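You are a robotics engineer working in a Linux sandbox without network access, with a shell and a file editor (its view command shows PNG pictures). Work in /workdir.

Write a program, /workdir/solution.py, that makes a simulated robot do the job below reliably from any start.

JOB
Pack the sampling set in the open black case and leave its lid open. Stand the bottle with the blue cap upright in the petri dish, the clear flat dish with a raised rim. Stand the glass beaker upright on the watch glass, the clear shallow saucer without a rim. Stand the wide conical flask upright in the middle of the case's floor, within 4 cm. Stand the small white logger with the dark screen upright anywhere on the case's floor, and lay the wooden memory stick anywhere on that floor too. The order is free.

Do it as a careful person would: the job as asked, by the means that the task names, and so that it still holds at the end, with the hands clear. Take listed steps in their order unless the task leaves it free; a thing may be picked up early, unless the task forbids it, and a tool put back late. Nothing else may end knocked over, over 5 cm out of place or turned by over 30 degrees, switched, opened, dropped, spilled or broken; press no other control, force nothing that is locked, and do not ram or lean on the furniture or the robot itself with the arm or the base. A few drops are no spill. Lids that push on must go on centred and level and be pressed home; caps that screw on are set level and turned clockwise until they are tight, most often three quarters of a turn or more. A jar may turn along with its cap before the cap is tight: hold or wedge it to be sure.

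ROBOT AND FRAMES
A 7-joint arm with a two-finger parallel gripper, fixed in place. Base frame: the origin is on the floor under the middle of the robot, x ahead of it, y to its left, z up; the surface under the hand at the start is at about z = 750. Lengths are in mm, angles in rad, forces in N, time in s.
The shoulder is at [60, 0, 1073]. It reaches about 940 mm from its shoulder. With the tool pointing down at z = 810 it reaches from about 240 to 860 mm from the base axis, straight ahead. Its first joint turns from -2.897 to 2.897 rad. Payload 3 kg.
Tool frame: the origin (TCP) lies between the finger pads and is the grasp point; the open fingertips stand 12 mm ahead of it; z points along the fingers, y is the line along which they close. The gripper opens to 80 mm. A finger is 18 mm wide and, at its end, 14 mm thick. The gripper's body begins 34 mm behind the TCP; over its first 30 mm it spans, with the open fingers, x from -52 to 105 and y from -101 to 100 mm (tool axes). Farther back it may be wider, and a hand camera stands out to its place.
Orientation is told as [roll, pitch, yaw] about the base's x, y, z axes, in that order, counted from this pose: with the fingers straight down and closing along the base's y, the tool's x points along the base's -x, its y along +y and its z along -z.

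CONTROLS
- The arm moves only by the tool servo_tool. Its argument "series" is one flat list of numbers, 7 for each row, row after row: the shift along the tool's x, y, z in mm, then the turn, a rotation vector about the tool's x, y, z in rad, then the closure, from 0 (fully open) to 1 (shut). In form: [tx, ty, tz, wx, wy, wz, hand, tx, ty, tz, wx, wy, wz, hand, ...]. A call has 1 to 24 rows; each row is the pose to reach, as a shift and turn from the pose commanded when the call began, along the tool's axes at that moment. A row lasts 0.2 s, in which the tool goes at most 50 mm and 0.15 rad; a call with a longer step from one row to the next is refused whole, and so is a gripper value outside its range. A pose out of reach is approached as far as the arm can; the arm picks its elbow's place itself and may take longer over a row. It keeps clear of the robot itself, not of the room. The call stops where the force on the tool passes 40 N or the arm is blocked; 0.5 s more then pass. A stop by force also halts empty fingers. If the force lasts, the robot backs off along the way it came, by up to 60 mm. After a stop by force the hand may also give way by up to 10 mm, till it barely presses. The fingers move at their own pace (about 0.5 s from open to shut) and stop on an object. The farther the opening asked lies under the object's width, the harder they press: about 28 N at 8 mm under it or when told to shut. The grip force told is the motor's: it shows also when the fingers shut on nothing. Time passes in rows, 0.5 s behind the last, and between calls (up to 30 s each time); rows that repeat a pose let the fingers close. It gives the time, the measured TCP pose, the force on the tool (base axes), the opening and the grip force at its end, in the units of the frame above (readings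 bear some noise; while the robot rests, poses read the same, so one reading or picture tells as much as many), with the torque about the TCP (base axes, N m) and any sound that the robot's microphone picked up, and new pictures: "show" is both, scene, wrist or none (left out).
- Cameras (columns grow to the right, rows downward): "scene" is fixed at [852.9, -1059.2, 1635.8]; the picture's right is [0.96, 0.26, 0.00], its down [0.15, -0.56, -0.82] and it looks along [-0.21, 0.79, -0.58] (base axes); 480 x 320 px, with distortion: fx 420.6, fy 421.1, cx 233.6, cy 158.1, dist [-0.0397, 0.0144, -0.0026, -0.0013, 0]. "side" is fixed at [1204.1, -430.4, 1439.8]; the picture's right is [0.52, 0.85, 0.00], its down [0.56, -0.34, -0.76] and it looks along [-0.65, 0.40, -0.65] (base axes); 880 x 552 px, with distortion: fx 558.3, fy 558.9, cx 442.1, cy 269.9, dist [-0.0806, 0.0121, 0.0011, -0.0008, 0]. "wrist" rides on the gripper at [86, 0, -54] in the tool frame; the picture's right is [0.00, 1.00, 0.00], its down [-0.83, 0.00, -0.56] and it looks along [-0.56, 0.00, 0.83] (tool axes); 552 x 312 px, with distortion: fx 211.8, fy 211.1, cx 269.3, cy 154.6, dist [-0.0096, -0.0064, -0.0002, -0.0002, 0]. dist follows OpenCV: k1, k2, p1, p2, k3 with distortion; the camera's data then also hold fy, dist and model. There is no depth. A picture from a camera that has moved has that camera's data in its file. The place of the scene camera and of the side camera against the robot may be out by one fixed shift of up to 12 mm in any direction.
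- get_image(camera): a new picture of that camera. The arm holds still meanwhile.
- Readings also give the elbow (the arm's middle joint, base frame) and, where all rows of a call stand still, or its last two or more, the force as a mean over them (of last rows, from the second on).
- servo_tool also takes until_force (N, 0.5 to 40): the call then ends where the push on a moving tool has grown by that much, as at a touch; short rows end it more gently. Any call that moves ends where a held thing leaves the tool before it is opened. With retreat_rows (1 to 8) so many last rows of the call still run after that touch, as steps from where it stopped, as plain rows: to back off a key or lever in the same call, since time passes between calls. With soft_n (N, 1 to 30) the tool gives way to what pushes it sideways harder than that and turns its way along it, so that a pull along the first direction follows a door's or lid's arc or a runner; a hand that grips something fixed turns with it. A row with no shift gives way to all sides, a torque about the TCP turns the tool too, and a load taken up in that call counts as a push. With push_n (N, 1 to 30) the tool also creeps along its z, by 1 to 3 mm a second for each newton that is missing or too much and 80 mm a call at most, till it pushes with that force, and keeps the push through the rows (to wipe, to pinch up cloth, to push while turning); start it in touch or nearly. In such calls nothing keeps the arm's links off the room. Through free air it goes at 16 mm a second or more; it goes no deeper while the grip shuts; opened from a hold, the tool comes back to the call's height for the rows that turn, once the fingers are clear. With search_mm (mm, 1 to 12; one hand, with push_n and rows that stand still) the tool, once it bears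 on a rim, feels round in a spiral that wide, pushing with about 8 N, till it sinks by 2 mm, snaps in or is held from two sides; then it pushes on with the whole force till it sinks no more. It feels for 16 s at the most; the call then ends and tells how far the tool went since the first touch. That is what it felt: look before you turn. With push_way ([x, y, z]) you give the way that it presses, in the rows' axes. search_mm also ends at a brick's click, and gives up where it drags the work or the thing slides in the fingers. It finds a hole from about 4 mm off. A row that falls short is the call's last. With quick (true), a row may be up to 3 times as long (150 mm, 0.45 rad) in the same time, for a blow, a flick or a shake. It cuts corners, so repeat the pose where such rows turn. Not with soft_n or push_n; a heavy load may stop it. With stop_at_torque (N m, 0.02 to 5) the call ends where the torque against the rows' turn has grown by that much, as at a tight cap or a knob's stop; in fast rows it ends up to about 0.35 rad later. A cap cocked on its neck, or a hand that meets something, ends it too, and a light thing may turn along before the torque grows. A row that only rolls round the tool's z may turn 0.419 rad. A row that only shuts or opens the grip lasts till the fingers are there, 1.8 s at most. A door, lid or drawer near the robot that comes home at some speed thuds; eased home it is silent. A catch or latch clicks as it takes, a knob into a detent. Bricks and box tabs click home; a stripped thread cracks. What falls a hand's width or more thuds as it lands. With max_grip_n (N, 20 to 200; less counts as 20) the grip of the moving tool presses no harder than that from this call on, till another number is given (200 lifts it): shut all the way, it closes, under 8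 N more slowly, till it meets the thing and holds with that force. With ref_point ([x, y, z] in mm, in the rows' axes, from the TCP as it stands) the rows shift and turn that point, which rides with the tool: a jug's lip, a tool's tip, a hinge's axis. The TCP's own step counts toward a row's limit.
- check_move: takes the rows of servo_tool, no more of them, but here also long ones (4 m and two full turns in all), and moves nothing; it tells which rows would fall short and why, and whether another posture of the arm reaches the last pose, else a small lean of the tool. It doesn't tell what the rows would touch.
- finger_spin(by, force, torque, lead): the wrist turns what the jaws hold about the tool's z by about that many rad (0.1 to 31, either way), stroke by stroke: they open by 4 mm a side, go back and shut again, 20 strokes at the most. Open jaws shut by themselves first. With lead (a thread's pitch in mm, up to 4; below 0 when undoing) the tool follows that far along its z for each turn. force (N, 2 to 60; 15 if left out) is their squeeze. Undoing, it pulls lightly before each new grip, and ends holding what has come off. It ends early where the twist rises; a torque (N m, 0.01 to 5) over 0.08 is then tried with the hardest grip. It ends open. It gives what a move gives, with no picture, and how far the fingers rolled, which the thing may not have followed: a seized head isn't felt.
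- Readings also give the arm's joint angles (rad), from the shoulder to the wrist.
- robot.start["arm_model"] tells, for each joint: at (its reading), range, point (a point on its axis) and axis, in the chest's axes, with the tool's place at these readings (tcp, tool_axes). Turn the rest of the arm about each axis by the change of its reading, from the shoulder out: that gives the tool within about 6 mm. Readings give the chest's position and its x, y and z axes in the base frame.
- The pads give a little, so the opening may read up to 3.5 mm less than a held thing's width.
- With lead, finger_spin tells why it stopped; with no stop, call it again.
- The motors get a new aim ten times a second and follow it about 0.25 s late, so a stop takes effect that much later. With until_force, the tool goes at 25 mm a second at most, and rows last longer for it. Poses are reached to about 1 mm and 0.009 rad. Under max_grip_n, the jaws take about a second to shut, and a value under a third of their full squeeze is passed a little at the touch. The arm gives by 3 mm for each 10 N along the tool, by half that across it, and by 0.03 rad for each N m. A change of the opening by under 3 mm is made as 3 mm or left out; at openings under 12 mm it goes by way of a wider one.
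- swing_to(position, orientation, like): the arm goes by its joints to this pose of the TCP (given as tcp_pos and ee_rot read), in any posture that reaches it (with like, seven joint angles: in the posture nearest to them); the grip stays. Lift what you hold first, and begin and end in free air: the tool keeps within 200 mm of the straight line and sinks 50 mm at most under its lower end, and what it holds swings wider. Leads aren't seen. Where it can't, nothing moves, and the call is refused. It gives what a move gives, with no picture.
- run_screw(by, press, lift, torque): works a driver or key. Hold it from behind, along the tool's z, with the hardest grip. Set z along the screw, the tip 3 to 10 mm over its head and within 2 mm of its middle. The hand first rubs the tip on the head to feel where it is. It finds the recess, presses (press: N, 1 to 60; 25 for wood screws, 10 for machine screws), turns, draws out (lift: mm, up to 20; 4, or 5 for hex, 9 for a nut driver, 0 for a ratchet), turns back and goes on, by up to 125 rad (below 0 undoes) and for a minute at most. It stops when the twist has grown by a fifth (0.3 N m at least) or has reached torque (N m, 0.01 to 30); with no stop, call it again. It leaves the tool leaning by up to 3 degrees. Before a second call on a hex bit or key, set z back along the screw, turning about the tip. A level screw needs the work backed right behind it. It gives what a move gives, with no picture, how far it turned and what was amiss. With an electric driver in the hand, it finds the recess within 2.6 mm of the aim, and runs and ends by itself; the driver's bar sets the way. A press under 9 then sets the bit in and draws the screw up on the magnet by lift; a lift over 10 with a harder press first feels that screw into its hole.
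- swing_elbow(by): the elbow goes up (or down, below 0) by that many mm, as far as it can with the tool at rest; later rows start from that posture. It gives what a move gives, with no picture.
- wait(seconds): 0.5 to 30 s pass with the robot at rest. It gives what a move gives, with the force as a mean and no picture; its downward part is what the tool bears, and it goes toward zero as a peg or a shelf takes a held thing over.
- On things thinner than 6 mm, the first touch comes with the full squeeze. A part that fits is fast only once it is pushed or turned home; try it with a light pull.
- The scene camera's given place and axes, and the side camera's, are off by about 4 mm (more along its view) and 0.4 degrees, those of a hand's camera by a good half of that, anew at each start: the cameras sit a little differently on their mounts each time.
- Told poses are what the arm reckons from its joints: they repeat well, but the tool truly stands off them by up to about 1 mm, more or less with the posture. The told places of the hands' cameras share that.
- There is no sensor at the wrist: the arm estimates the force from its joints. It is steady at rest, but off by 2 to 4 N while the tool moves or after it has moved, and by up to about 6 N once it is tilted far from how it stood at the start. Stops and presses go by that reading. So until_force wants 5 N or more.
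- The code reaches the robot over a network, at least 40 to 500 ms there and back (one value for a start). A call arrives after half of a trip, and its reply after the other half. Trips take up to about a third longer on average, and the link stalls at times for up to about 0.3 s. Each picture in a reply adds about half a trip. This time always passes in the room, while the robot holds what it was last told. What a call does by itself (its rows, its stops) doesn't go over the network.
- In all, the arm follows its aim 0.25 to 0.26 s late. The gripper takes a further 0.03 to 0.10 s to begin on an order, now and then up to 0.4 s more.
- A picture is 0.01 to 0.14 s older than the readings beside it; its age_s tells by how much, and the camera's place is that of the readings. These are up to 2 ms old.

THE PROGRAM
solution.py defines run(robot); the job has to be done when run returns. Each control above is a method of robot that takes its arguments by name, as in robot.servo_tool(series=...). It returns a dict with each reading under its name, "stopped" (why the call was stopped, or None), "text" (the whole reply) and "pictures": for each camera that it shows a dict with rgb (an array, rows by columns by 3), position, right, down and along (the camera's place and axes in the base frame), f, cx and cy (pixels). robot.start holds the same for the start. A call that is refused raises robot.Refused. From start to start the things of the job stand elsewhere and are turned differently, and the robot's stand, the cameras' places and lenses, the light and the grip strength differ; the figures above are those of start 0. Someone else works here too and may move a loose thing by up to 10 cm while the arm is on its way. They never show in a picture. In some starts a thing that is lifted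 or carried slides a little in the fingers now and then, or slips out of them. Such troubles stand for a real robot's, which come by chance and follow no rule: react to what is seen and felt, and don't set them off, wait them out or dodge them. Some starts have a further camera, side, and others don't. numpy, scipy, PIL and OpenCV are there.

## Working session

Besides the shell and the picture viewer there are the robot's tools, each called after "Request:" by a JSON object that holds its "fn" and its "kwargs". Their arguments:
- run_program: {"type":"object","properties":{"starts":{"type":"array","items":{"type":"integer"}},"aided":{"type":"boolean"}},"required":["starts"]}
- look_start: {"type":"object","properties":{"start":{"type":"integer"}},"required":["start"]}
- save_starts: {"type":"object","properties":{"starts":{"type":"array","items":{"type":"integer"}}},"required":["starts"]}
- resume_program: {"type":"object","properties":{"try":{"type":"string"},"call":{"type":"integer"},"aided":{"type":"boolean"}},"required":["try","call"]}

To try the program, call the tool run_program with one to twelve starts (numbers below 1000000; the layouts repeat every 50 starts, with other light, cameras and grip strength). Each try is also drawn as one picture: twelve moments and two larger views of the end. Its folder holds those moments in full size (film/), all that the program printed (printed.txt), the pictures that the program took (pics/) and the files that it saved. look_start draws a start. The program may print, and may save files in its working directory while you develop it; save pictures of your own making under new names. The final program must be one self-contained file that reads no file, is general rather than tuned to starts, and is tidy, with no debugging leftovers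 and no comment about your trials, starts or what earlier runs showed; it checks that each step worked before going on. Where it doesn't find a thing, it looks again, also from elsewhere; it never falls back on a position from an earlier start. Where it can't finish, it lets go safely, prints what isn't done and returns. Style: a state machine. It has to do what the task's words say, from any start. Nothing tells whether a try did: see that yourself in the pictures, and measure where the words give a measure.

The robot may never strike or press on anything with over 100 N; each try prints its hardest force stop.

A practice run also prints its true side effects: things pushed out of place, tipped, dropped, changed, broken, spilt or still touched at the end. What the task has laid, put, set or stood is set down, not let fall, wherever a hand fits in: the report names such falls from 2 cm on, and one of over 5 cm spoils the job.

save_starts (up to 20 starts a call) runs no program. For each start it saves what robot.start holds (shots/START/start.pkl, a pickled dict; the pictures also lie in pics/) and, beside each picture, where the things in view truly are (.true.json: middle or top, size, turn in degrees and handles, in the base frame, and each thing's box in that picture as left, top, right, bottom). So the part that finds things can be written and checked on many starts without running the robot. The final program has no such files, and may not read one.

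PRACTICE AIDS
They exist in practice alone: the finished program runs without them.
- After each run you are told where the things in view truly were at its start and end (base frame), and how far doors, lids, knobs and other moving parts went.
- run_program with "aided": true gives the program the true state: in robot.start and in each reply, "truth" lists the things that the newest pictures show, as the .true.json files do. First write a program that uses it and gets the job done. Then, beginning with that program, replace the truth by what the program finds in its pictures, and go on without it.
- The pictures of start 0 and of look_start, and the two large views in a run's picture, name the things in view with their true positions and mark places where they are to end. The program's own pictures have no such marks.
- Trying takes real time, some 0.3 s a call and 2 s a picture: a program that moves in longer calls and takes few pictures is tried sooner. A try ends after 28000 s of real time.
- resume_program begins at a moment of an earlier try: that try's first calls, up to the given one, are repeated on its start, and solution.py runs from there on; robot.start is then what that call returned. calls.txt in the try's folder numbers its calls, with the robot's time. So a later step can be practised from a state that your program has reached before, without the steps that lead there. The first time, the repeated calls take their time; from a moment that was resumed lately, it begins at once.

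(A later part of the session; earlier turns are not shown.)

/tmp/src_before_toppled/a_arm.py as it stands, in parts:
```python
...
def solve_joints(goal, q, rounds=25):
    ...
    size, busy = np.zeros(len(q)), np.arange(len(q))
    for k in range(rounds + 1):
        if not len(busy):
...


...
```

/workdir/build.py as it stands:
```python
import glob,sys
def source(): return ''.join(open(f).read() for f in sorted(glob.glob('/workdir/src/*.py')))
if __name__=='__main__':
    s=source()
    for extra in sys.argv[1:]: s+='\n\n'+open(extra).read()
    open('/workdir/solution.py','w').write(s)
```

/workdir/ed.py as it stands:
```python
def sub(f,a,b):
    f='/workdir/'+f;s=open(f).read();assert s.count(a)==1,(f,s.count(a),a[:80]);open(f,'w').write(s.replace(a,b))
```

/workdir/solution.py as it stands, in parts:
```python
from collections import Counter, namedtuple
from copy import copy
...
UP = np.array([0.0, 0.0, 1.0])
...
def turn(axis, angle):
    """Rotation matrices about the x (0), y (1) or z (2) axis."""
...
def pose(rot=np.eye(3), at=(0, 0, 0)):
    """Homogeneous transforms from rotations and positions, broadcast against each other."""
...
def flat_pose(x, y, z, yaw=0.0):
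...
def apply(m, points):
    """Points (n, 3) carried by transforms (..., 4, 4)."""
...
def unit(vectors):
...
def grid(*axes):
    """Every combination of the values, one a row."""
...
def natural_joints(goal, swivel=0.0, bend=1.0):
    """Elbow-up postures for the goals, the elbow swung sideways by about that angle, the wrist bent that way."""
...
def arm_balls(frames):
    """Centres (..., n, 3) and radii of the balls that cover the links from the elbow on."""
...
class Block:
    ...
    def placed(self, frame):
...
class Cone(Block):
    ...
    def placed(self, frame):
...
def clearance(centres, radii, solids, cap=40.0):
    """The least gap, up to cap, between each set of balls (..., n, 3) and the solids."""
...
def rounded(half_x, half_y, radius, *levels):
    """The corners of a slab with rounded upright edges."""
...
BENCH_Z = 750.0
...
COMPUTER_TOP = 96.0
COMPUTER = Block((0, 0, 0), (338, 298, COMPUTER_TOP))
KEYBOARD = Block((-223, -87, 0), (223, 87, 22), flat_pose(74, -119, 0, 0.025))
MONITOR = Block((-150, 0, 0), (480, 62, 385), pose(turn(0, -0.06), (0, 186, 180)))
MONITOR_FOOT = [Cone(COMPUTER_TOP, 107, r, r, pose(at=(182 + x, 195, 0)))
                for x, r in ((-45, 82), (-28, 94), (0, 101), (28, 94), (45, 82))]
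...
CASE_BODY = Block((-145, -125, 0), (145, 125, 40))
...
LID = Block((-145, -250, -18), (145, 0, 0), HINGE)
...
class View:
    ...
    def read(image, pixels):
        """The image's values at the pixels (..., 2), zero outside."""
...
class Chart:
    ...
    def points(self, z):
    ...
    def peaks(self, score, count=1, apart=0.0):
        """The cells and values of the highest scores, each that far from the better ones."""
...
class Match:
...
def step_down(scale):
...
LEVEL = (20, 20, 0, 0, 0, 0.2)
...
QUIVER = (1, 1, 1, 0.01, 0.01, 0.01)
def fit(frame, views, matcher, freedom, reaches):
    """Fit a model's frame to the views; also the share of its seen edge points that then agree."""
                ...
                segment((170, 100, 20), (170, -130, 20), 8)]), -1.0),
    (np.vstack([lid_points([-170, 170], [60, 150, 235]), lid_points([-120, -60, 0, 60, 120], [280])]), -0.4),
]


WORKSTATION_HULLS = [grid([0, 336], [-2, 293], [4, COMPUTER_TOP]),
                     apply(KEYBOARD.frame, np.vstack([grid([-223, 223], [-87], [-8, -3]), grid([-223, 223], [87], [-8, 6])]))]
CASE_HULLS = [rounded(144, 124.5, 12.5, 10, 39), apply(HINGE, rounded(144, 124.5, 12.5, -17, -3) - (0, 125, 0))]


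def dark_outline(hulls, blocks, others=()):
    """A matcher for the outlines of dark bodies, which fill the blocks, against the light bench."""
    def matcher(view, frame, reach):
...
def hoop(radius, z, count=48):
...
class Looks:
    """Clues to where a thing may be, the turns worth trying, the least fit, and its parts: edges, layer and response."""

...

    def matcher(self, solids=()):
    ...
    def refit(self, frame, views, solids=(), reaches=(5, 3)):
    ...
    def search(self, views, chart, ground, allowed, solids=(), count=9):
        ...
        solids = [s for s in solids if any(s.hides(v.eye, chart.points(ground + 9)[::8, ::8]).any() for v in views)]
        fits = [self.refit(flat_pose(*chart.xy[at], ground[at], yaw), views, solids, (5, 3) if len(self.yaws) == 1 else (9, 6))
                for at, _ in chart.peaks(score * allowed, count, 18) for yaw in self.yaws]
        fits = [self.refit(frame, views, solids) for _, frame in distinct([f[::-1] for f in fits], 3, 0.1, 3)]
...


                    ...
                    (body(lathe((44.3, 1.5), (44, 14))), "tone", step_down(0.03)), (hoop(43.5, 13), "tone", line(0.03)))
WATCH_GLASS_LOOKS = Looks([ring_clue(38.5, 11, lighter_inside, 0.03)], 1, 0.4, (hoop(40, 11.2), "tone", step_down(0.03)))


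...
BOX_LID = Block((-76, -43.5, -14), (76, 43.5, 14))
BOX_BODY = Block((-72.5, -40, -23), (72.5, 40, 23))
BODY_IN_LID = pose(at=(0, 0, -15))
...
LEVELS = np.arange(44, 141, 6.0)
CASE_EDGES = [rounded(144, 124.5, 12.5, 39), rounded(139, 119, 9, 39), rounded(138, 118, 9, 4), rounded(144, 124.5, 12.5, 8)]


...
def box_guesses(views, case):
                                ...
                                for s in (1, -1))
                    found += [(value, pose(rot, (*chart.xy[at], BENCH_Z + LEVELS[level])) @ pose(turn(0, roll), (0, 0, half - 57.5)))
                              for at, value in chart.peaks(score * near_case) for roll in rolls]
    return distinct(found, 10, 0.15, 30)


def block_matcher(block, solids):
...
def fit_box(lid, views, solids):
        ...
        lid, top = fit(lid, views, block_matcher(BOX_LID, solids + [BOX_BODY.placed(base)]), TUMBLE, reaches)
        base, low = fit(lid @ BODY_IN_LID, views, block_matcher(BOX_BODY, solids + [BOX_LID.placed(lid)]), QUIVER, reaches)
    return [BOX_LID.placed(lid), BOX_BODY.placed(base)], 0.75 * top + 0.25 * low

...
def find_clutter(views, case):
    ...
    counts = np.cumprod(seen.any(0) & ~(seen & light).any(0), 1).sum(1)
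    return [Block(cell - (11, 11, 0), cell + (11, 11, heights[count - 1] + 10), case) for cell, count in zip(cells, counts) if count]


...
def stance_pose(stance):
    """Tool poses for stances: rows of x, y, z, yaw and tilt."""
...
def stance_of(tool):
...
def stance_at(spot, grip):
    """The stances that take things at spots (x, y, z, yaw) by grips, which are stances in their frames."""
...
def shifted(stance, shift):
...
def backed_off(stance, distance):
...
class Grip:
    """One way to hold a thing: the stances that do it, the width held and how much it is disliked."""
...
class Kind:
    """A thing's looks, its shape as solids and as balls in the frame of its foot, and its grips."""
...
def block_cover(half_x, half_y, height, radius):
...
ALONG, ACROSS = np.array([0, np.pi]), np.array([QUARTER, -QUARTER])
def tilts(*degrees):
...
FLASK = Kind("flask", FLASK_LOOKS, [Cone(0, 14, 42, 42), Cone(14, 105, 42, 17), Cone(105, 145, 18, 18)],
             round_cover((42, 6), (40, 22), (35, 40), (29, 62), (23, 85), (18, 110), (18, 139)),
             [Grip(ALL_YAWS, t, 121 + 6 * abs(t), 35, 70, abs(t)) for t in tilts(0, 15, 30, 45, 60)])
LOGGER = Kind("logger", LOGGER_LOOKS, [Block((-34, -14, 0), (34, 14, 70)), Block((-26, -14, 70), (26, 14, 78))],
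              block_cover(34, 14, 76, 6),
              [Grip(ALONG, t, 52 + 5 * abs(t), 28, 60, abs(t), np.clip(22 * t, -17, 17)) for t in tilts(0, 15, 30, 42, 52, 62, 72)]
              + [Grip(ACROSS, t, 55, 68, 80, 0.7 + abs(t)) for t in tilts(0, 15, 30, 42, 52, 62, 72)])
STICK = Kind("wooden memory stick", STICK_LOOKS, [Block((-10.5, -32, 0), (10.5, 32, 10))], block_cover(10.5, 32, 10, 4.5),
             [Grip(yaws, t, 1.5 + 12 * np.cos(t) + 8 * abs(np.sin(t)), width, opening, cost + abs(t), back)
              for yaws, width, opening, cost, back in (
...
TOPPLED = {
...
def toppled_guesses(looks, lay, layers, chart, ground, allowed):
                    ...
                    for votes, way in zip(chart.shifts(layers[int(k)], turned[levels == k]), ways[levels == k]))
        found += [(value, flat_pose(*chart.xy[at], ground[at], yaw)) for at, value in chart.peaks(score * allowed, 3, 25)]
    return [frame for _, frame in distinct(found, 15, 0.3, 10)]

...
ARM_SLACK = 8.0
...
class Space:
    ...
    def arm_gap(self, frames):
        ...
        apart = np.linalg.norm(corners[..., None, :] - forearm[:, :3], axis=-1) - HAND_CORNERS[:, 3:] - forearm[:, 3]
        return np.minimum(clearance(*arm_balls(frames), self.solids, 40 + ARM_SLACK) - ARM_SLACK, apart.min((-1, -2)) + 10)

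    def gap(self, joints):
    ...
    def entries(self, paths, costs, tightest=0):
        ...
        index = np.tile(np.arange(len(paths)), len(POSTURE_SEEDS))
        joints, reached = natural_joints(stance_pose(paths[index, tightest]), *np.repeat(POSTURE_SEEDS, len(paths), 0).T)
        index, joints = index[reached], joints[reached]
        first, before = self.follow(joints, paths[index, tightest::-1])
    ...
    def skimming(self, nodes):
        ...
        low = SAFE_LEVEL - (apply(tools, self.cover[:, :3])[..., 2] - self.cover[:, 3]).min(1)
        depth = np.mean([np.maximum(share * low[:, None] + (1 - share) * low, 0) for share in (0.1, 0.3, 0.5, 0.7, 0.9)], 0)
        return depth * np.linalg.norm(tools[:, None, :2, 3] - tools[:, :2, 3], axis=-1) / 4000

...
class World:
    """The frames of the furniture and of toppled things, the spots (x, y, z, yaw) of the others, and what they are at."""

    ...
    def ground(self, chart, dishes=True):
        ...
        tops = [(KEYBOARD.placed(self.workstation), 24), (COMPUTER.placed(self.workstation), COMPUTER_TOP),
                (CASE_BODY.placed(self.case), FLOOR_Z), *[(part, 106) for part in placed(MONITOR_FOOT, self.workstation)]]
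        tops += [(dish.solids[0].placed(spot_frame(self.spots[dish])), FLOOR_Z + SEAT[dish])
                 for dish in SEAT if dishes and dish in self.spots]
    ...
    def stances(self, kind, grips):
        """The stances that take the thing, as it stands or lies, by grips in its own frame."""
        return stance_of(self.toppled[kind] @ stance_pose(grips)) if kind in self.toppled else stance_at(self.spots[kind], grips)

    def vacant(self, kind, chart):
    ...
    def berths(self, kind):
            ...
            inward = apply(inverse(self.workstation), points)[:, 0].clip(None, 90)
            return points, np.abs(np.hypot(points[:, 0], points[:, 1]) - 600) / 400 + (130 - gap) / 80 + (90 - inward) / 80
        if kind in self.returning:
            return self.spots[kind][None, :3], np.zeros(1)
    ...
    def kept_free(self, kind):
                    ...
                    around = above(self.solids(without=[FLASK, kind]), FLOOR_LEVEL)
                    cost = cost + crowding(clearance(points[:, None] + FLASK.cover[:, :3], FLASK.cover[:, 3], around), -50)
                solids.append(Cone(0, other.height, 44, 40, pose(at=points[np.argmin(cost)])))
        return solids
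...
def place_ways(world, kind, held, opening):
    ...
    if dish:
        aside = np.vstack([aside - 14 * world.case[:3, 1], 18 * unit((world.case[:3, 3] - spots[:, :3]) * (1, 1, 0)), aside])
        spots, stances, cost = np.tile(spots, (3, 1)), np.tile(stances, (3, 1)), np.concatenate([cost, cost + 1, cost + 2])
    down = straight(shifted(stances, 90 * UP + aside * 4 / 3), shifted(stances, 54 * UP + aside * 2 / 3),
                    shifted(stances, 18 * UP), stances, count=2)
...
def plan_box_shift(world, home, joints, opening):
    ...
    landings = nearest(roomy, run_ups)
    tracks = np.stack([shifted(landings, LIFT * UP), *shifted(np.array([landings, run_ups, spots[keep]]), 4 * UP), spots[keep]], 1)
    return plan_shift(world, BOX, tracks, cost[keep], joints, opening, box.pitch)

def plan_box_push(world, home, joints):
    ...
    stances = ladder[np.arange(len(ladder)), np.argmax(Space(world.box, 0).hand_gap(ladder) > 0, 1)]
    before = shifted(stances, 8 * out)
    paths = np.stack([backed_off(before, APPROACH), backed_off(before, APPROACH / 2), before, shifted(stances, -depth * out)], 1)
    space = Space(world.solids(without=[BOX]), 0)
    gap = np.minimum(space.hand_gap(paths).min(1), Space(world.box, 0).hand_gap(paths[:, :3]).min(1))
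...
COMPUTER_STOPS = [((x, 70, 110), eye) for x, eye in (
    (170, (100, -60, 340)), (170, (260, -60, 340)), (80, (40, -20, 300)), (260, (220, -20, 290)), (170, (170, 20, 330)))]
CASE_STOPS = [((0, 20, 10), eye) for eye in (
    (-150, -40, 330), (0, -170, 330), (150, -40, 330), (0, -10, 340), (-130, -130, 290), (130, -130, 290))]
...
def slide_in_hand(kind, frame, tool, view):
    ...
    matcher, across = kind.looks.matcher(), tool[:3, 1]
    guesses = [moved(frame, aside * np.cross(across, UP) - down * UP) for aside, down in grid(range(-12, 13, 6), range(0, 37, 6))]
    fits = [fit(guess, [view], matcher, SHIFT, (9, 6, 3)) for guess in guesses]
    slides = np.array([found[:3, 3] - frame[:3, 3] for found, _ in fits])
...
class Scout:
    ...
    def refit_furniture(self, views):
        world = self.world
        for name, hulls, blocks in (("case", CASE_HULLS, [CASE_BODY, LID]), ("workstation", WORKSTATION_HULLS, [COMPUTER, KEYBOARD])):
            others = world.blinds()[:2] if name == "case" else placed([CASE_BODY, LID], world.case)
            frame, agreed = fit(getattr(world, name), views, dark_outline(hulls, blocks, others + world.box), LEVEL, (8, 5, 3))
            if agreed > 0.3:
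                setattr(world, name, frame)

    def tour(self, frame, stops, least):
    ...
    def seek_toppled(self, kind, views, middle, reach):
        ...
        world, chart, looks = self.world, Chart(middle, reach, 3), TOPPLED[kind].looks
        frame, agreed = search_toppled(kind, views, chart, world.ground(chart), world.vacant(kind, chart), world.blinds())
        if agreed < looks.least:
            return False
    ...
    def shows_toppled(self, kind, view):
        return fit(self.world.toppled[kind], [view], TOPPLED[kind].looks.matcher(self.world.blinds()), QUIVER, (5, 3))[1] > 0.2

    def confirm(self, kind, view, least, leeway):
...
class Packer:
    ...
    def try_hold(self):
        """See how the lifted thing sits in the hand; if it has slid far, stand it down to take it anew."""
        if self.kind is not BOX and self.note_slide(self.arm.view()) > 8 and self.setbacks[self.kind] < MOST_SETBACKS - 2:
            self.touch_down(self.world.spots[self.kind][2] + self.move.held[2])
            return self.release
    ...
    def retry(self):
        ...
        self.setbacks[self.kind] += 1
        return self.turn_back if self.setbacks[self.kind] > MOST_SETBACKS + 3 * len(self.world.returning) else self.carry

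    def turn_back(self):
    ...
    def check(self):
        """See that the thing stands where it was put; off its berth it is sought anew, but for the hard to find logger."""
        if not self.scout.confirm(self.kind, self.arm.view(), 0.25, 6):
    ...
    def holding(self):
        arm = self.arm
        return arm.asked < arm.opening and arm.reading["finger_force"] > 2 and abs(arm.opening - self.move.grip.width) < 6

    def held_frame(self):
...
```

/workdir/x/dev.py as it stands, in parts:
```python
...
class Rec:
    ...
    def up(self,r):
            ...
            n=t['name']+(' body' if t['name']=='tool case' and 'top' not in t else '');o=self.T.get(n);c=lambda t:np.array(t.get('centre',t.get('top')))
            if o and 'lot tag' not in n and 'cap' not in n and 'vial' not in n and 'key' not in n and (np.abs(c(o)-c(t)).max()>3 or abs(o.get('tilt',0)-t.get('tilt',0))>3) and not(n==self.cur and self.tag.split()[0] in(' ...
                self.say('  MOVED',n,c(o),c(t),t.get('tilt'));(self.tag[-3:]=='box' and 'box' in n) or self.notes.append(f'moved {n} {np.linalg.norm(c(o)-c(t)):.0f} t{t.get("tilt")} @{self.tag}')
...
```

```bash
cd /workdir && cp -r src bak/src_031 && cat > e_tmp.py <<'EOF'
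from ed import sub
def s(f,a,b): sub('src/'+f+'.py',a,b)
s('d_find','''WORKSTATION_HULLS = [grid([0, 336], [-2, 293], [4, COMPUTER_TOP]),
                     apply(KEYBOARD.frame, np.vstack([grid([-223, 223], [-87], [-8, -3]), grid([-223, 223], [87], [-8, 6])]))]
''','''WORKSTATION_HULLS = [
    grid([0, 336], [-2, 293], [4, COMPUTER_TOP]),
    apply(KEYBOARD.frame, np.vstack([grid([-223, 223], [-87], [-8, -3]), grid([-223, 223], [87], [-8, 6])]))]
''')
s('d_find',''', -0.4),
]


WORKSTATION_HULLS''',''', -0.4),
]
WORKSTATION_HULLS''')
s('d_looks','"""Clues to where a thing may be, the turns worth trying, the least fit, and its parts: edges, layer and response."""','"""Clues to where a thing may be, the turns worth trying, the least fit, and its parts: edges, layer, response."""')
s('d_looks','''        fits = [self.refit(flat_pose(*chart.xy[at], ground[at], yaw), views, solids, (5, 3) if len(self.yaws) == 1 else (9, 6))
''','''        reaches = (5, 3) if len(self.yaws) == 1 else (9, 6)
        fits = [self.refit(flat_pose(*chart.xy[at], ground[at], yaw), views, solids, reaches)
''')
s('d_looks','''1, 0.4, (hoop(40, 11.2), "tone", step_down(0.03)))''','''1, 0.4,
                          (hoop(40, 11.2), "tone", step_down(0.03)))''')
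s('d_more','''CASE_EDGES = [rounded(144, 124.5, 12.5, 39), rounded(139, 119, 9, 39), rounded(138, 118, 9, 4), rounded(144, 124.5, 12.5, 8)]''','''CASE_EDGES = [rounded(144, 124.5, 12.5, 39), rounded(139, 119, 9, 39),
              rounded(138, 118, 9, 4), rounded(144, 124.5, 12.5, 8)]''')
s('d_more','''                    found += [(value, pose(rot, (*chart.xy[at], BENCH_Z + LEVELS[level])) @ pose(turn(0, roll), (0, 0, half - 57.5)))
                              for at, value in chart.peaks(score * near_case) for roll in rolls]
''','''                    (at, value), = chart.peaks(score * near_case)
                    top = pose(rot, (*chart.xy[at], BENCH_Z + LEVELS[level]))
                    found += [(value, top @ pose(turn(0, roll), (0, 0, half - 57.5))) for roll in rolls]
''')
s('d_more','''        base, low = fit(lid @ BODY_IN_LID, views, block_matcher(BOX_BODY, solids + [BOX_LID.placed(lid)]), QUIVER, reaches)
''','''        matcher = block_matcher(BOX_BODY, solids + [BOX_LID.placed(lid)])
        base, low = fit(lid @ BODY_IN_LID, views, matcher, QUIVER, reaches)
''')
s('d_more','''case) for cell, count in zip(cells, counts) if count]''','''case)
            for cell, count in zip(cells, counts) if count]''')
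s('e_things','''np.clip(22 * t, -17, 17)) for t in tilts(0, 15, 30, 42, 52, 62, 72)]
              + [Grip(ACROSS, t, 55, 68, 80, 0.7 + abs(t)) for t in tilts(0, 15, 30, 42, 52, 62, 72)])''','''np.clip(22 * t, -17, 17)) for t in LOGGER_TILTS]
              + [Grip(ACROSS, t, 55, 68, 80, 0.7 + abs(t)) for t in LOGGER_TILTS])''')
s('e_things','''LOGGER = Kind(''','''LOGGER_TILTS = tilts(0, 15, 30, 42, 52, 62, 72)
LOGGER = Kind(''')
s('e_things','''(10.5, 32, 10))], block_cover(10.5, 32, 10, 4.5),''','''(10.5, 32, 10))],
             block_cover(10.5, 32, 10, 4.5),''')
s('e_toppled','''ground[at], yaw)) for at, value in chart.peaks(score * allowed, 3, 25)]''','''ground[at], yaw))
                  for at, value in chart.peaks(score * allowed, 3, 25)]''')
s('f_plan','''        return np.minimum(clearance(*arm_balls(frames), self.solids, 40 + ARM_SLACK) - ARM_SLACK, apart.min((-1, -2)) + 10)
''','''        room = clearance(*arm_balls(frames), self.solids, 40 + ARM_SLACK) - ARM_SLACK
        return np.minimum(room, apart.min((-1, -2)) + 10)
''')
s('f_plan','''        joints, reached = natural_joints(stance_pose(paths[index, tightest]), *np.repeat(POSTURE_SEEDS, len(paths), 0).T)
''','''        seeds = np.repeat(POSTURE_SEEDS, len(paths), 0)
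        joints, reached = natural_joints(stance_pose(paths[index, tightest]), *seeds.T)
''')
s('f_plan','''        depth = np.mean([np.maximum(share * low[:, None] + (1 - share) * low, 0) for share in (0.1, 0.3, 0.5, 0.7, 0.9)], 0)
''','''        shares = np.linspace(0.1, 0.9, 5)[:, None, None]
        depth = np.maximum(shares * low[:, None] + (1 - shares) * low, 0).mean(0)
''')
s('g_world','"""The frames of the furniture and of toppled things, the spots (x, y, z, yaw) of the others, and what they are at."""','"""The frames of the furniture and of toppled things, the spots (x, y, z, yaw) of the others, and their states."""')
s('g_world','''FLOOR_Z), *[(part, 106) for part in placed(MONITOR_FOOT, self.workstation)]]
''','''FLOOR_Z)]
        tops += [(part, 106) for part in placed(MONITOR_FOOT, self.workstation)]
''')
s('g_world','''        return stance_of(self.toppled[kind] @ stance_pose(grips)) if kind in self.toppled else stance_at(self.spots[kind], grips)
''','''        if kind in self.toppled:
            return stance_of(self.toppled[kind] @ stance_pose(grips))
        return stance_at(self.spots[kind], grips)
''')
s('g_world','''            return points, np.abs(np.hypot(points[:, 0], points[:, 1]) - 600) / 400 + (130 - gap) / 80 + (90 - inward) / 80
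''','''            awkward = np.abs(np.hypot(points[:, 0], points[:, 1]) - 600)
            return points, awkward / 400 + (130 - gap) / 80 + (90 - inward) / 80
''')
s('g_world','''                    cost = cost + crowding(clearance(points[:, None] + FLASK.cover[:, :3], FLASK.cover[:, 3], around), -50)
''','''                    gap = clearance(points[:, None] + FLASK.cover[:, :3], FLASK.cover[:, 3], around)
                    cost = cost + crowding(gap, -50)
''')
s('g_world','''        aside = np.vstack([aside - 14 * world.case[:3, 1], 18 * unit((world.case[:3, 3] - spots[:, :3]) * (1, 1, 0)), aside])
        spots, stances, cost = np.tile(spots, (3, 1)), np.tile(stances, (3, 1)), np.concatenate([cost, cost + 1, cost + 2])
''','''        inward = unit((world.case[:3, 3] - spots[:, :3]) * (1, 1, 0))
        aside = np.vstack([aside - 14 * world.case[:3, 1], 18 * inward, aside])
        spots, stances = np.tile(spots, (3, 1)), np.tile(stances, (3, 1))
        cost = np.concatenate([cost, cost + 1, cost + 2])
''')
s('g_zroom','''    tracks = np.stack([shifted(landings, LIFT * UP), *shifted(np.array([landings, run_ups, spots[keep]]), 4 * UP), spots[keep]], 1)
''','''    hovering = shifted(np.array([landings, run_ups, spots[keep]]), 4 * UP)
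    tracks = np.stack([shifted(landings, LIFT * UP), *hovering, spots[keep]], 1)
''')
s('g_zroom','''    before = shifted(stances, 8 * out)
    paths = np.stack([backed_off(before, APPROACH), backed_off(before, APPROACH / 2), before, shifted(stances, -depth * out)], 1)
''','''    before, pushed = shifted(stances, 8 * out), shifted(stances, -depth * out)
    paths = np.stack([backed_off(before, APPROACH), backed_off(before, APPROACH / 2), before, pushed], 1)
''')
s('i_scout','''(80, (40, -20, 300)), (260, (220''','''(80, (40, -20, 300)),
    (260, (220''')
s('i_scout','''- down * UP) for aside, down in grid(''','''- down * UP)
               for aside, down in grid(''')
s('i_scout','''        world = self.world
        for name, hulls, blocks in (("case", CASE_HULLS, [CASE_BODY, LID]), ("workstation", WORKSTATION_HULLS, [COMPUTER, KEYBOARD])):
            others = world.blinds()[:2] if name == "case" else placed([CASE_BODY, LID], world.case)
            frame, agreed = fit(getattr(world, name), views, dark_outline(hulls, blocks, others + world.box), LEVEL, (8, 5, 3))
            if agreed > 0.3:
                setattr(world, name, frame)
''','''        def refitted(frame, hulls, blocks, others):
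            better, agreed = fit(frame, views, dark_outline(hulls, blocks, others + world.box), LEVEL, (8, 5, 3))
            return better if agreed > 0.3 else frame

        world, case_blocks = self.world, [CASE_BODY, LID]
        world.case = refitted(world.case, CASE_HULLS, case_blocks, placed([COMPUTER, MONITOR], world.workstation))
        world.workstation = refitted(world.workstation, WORKSTATION_HULLS, [COMPUTER, KEYBOARD],
                                     placed(case_blocks, world.case))
''')
s('i_scout','''        frame, agreed = search_toppled(kind, views, chart, world.ground(chart), world.vacant(kind, chart), world.blinds())
''','''        ground, allowed = world.ground(chart), world.vacant(kind, chart)
        frame, agreed = search_toppled(kind, views, chart, ground, allowed, world.blinds())
''')
s('i_scout','''        return fit(self.world.toppled[kind], [view], TOPPLED[kind].looks.matcher(self.world.blinds()), QUIVER, (5, 3))[1] > 0.2
''','''        matcher = TOPPLED[kind].looks.matcher(self.world.blinds())
        return fit(self.world.toppled[kind], [view], matcher, QUIVER, (5, 3))[1] > 0.2
''')
s('j_job','''        if self.kind is not BOX and self.note_slide(self.arm.view()) > 8 and self.setbacks[self.kind] < MOST_SETBACKS - 2:
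''','''        slid = self.kind is not BOX and self.note_slide(self.arm.view()) > 8
        if slid and self.setbacks[self.kind] < MOST_SETBACKS - 2:
''')
s('j_job','''        return self.turn_back if self.setbacks[self.kind] > MOST_SETBACKS + 3 * len(self.world.returning) else self.carry
''','''        allowed = MOST_SETBACKS + (3 if self.world.returning else 0)
        return self.turn_back if self.setbacks[self.kind] > allowed else self.carry
''')
s('j_job','''"""See that the thing stands where it was put; off its berth it is sought anew, but for the hard to find logger."""''','''"""See that the thing stands where it was put. Off its berth, a vessel is then measured anew."""''')
s('j_job','''        return arm.asked < arm.opening and arm.reading["finger_force"] > 2 and abs(arm.opening - self.move.grip.width) < 6
''','''        squeezing = arm.asked < arm.opening and arm.reading["finger_force"] > 2
        return squeezing and abs(arm.opening - self.move.grip.width) < 6
''')
s('a_arm','''from collections import Counter''','''"""Packs the sampling set into the open case.

Things are found by fitting their outlines to the cameras' pictures, moves are planned against a model of the room,
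and the state machine at the end of the file (Packer) checks each step by sight and touch before it goes on.
"""
from collections import Counter''')
EOF
python e_tmp.py && rm e_tmp.py && python build.py && awk 'length>120' solution.py | wc -l && cat > unused.py <<'EOF'
import ast,re,collections
s=open('solution.py').read();t=ast.parse(s)
names=collections.Counter(re.findall(r'[A-Za-z_]\w*',s))
for n in ast.walk(t):
    if isinstance(n,(ast.FunctionDef,ast.ClassDef)) and names[n.name]<2: print('unused',n.name)
    if isinstance(n,ast.Assign):
        for x in ast.walk(n):
            if isinstance(x,ast.Name) and isinstance(x.ctx,ast.Store) and names[x.id]<2: print('unused var',x.id)
            if isinstance(x,ast.Attribute) and isinstance(x.ctx,ast.Store) and names[x.attr]<2: print('unused attr',x.attr)
    if isinstance(n,ast.FunctionDef):
        loads={x.id for x in ast.walk(n) if isinstance(x,ast.Name) and isinstance(x.ctx,ast.Load)}
        st={x.id for x in ast.walk(n) if isinstance(x,ast.Name) and isinstance(x.ctx,ast.Store)}|{a.arg for a in n.args.args}
        if st-loads-{'_','self'}: print(n.name,st-loads-{'_','self'})
EOF
python unused.py; python build.py x/dev.py
```

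```text
0
solve_joints {'k'}
unlike_inside {'middle'}
```

```bash
cd /workdir && sed -i 's/for k in range(rounds + 1):/for _ in range(rounds + 1):/' src/a_arm.py && python build.py x/dev.py
```

```text
(no output)
```

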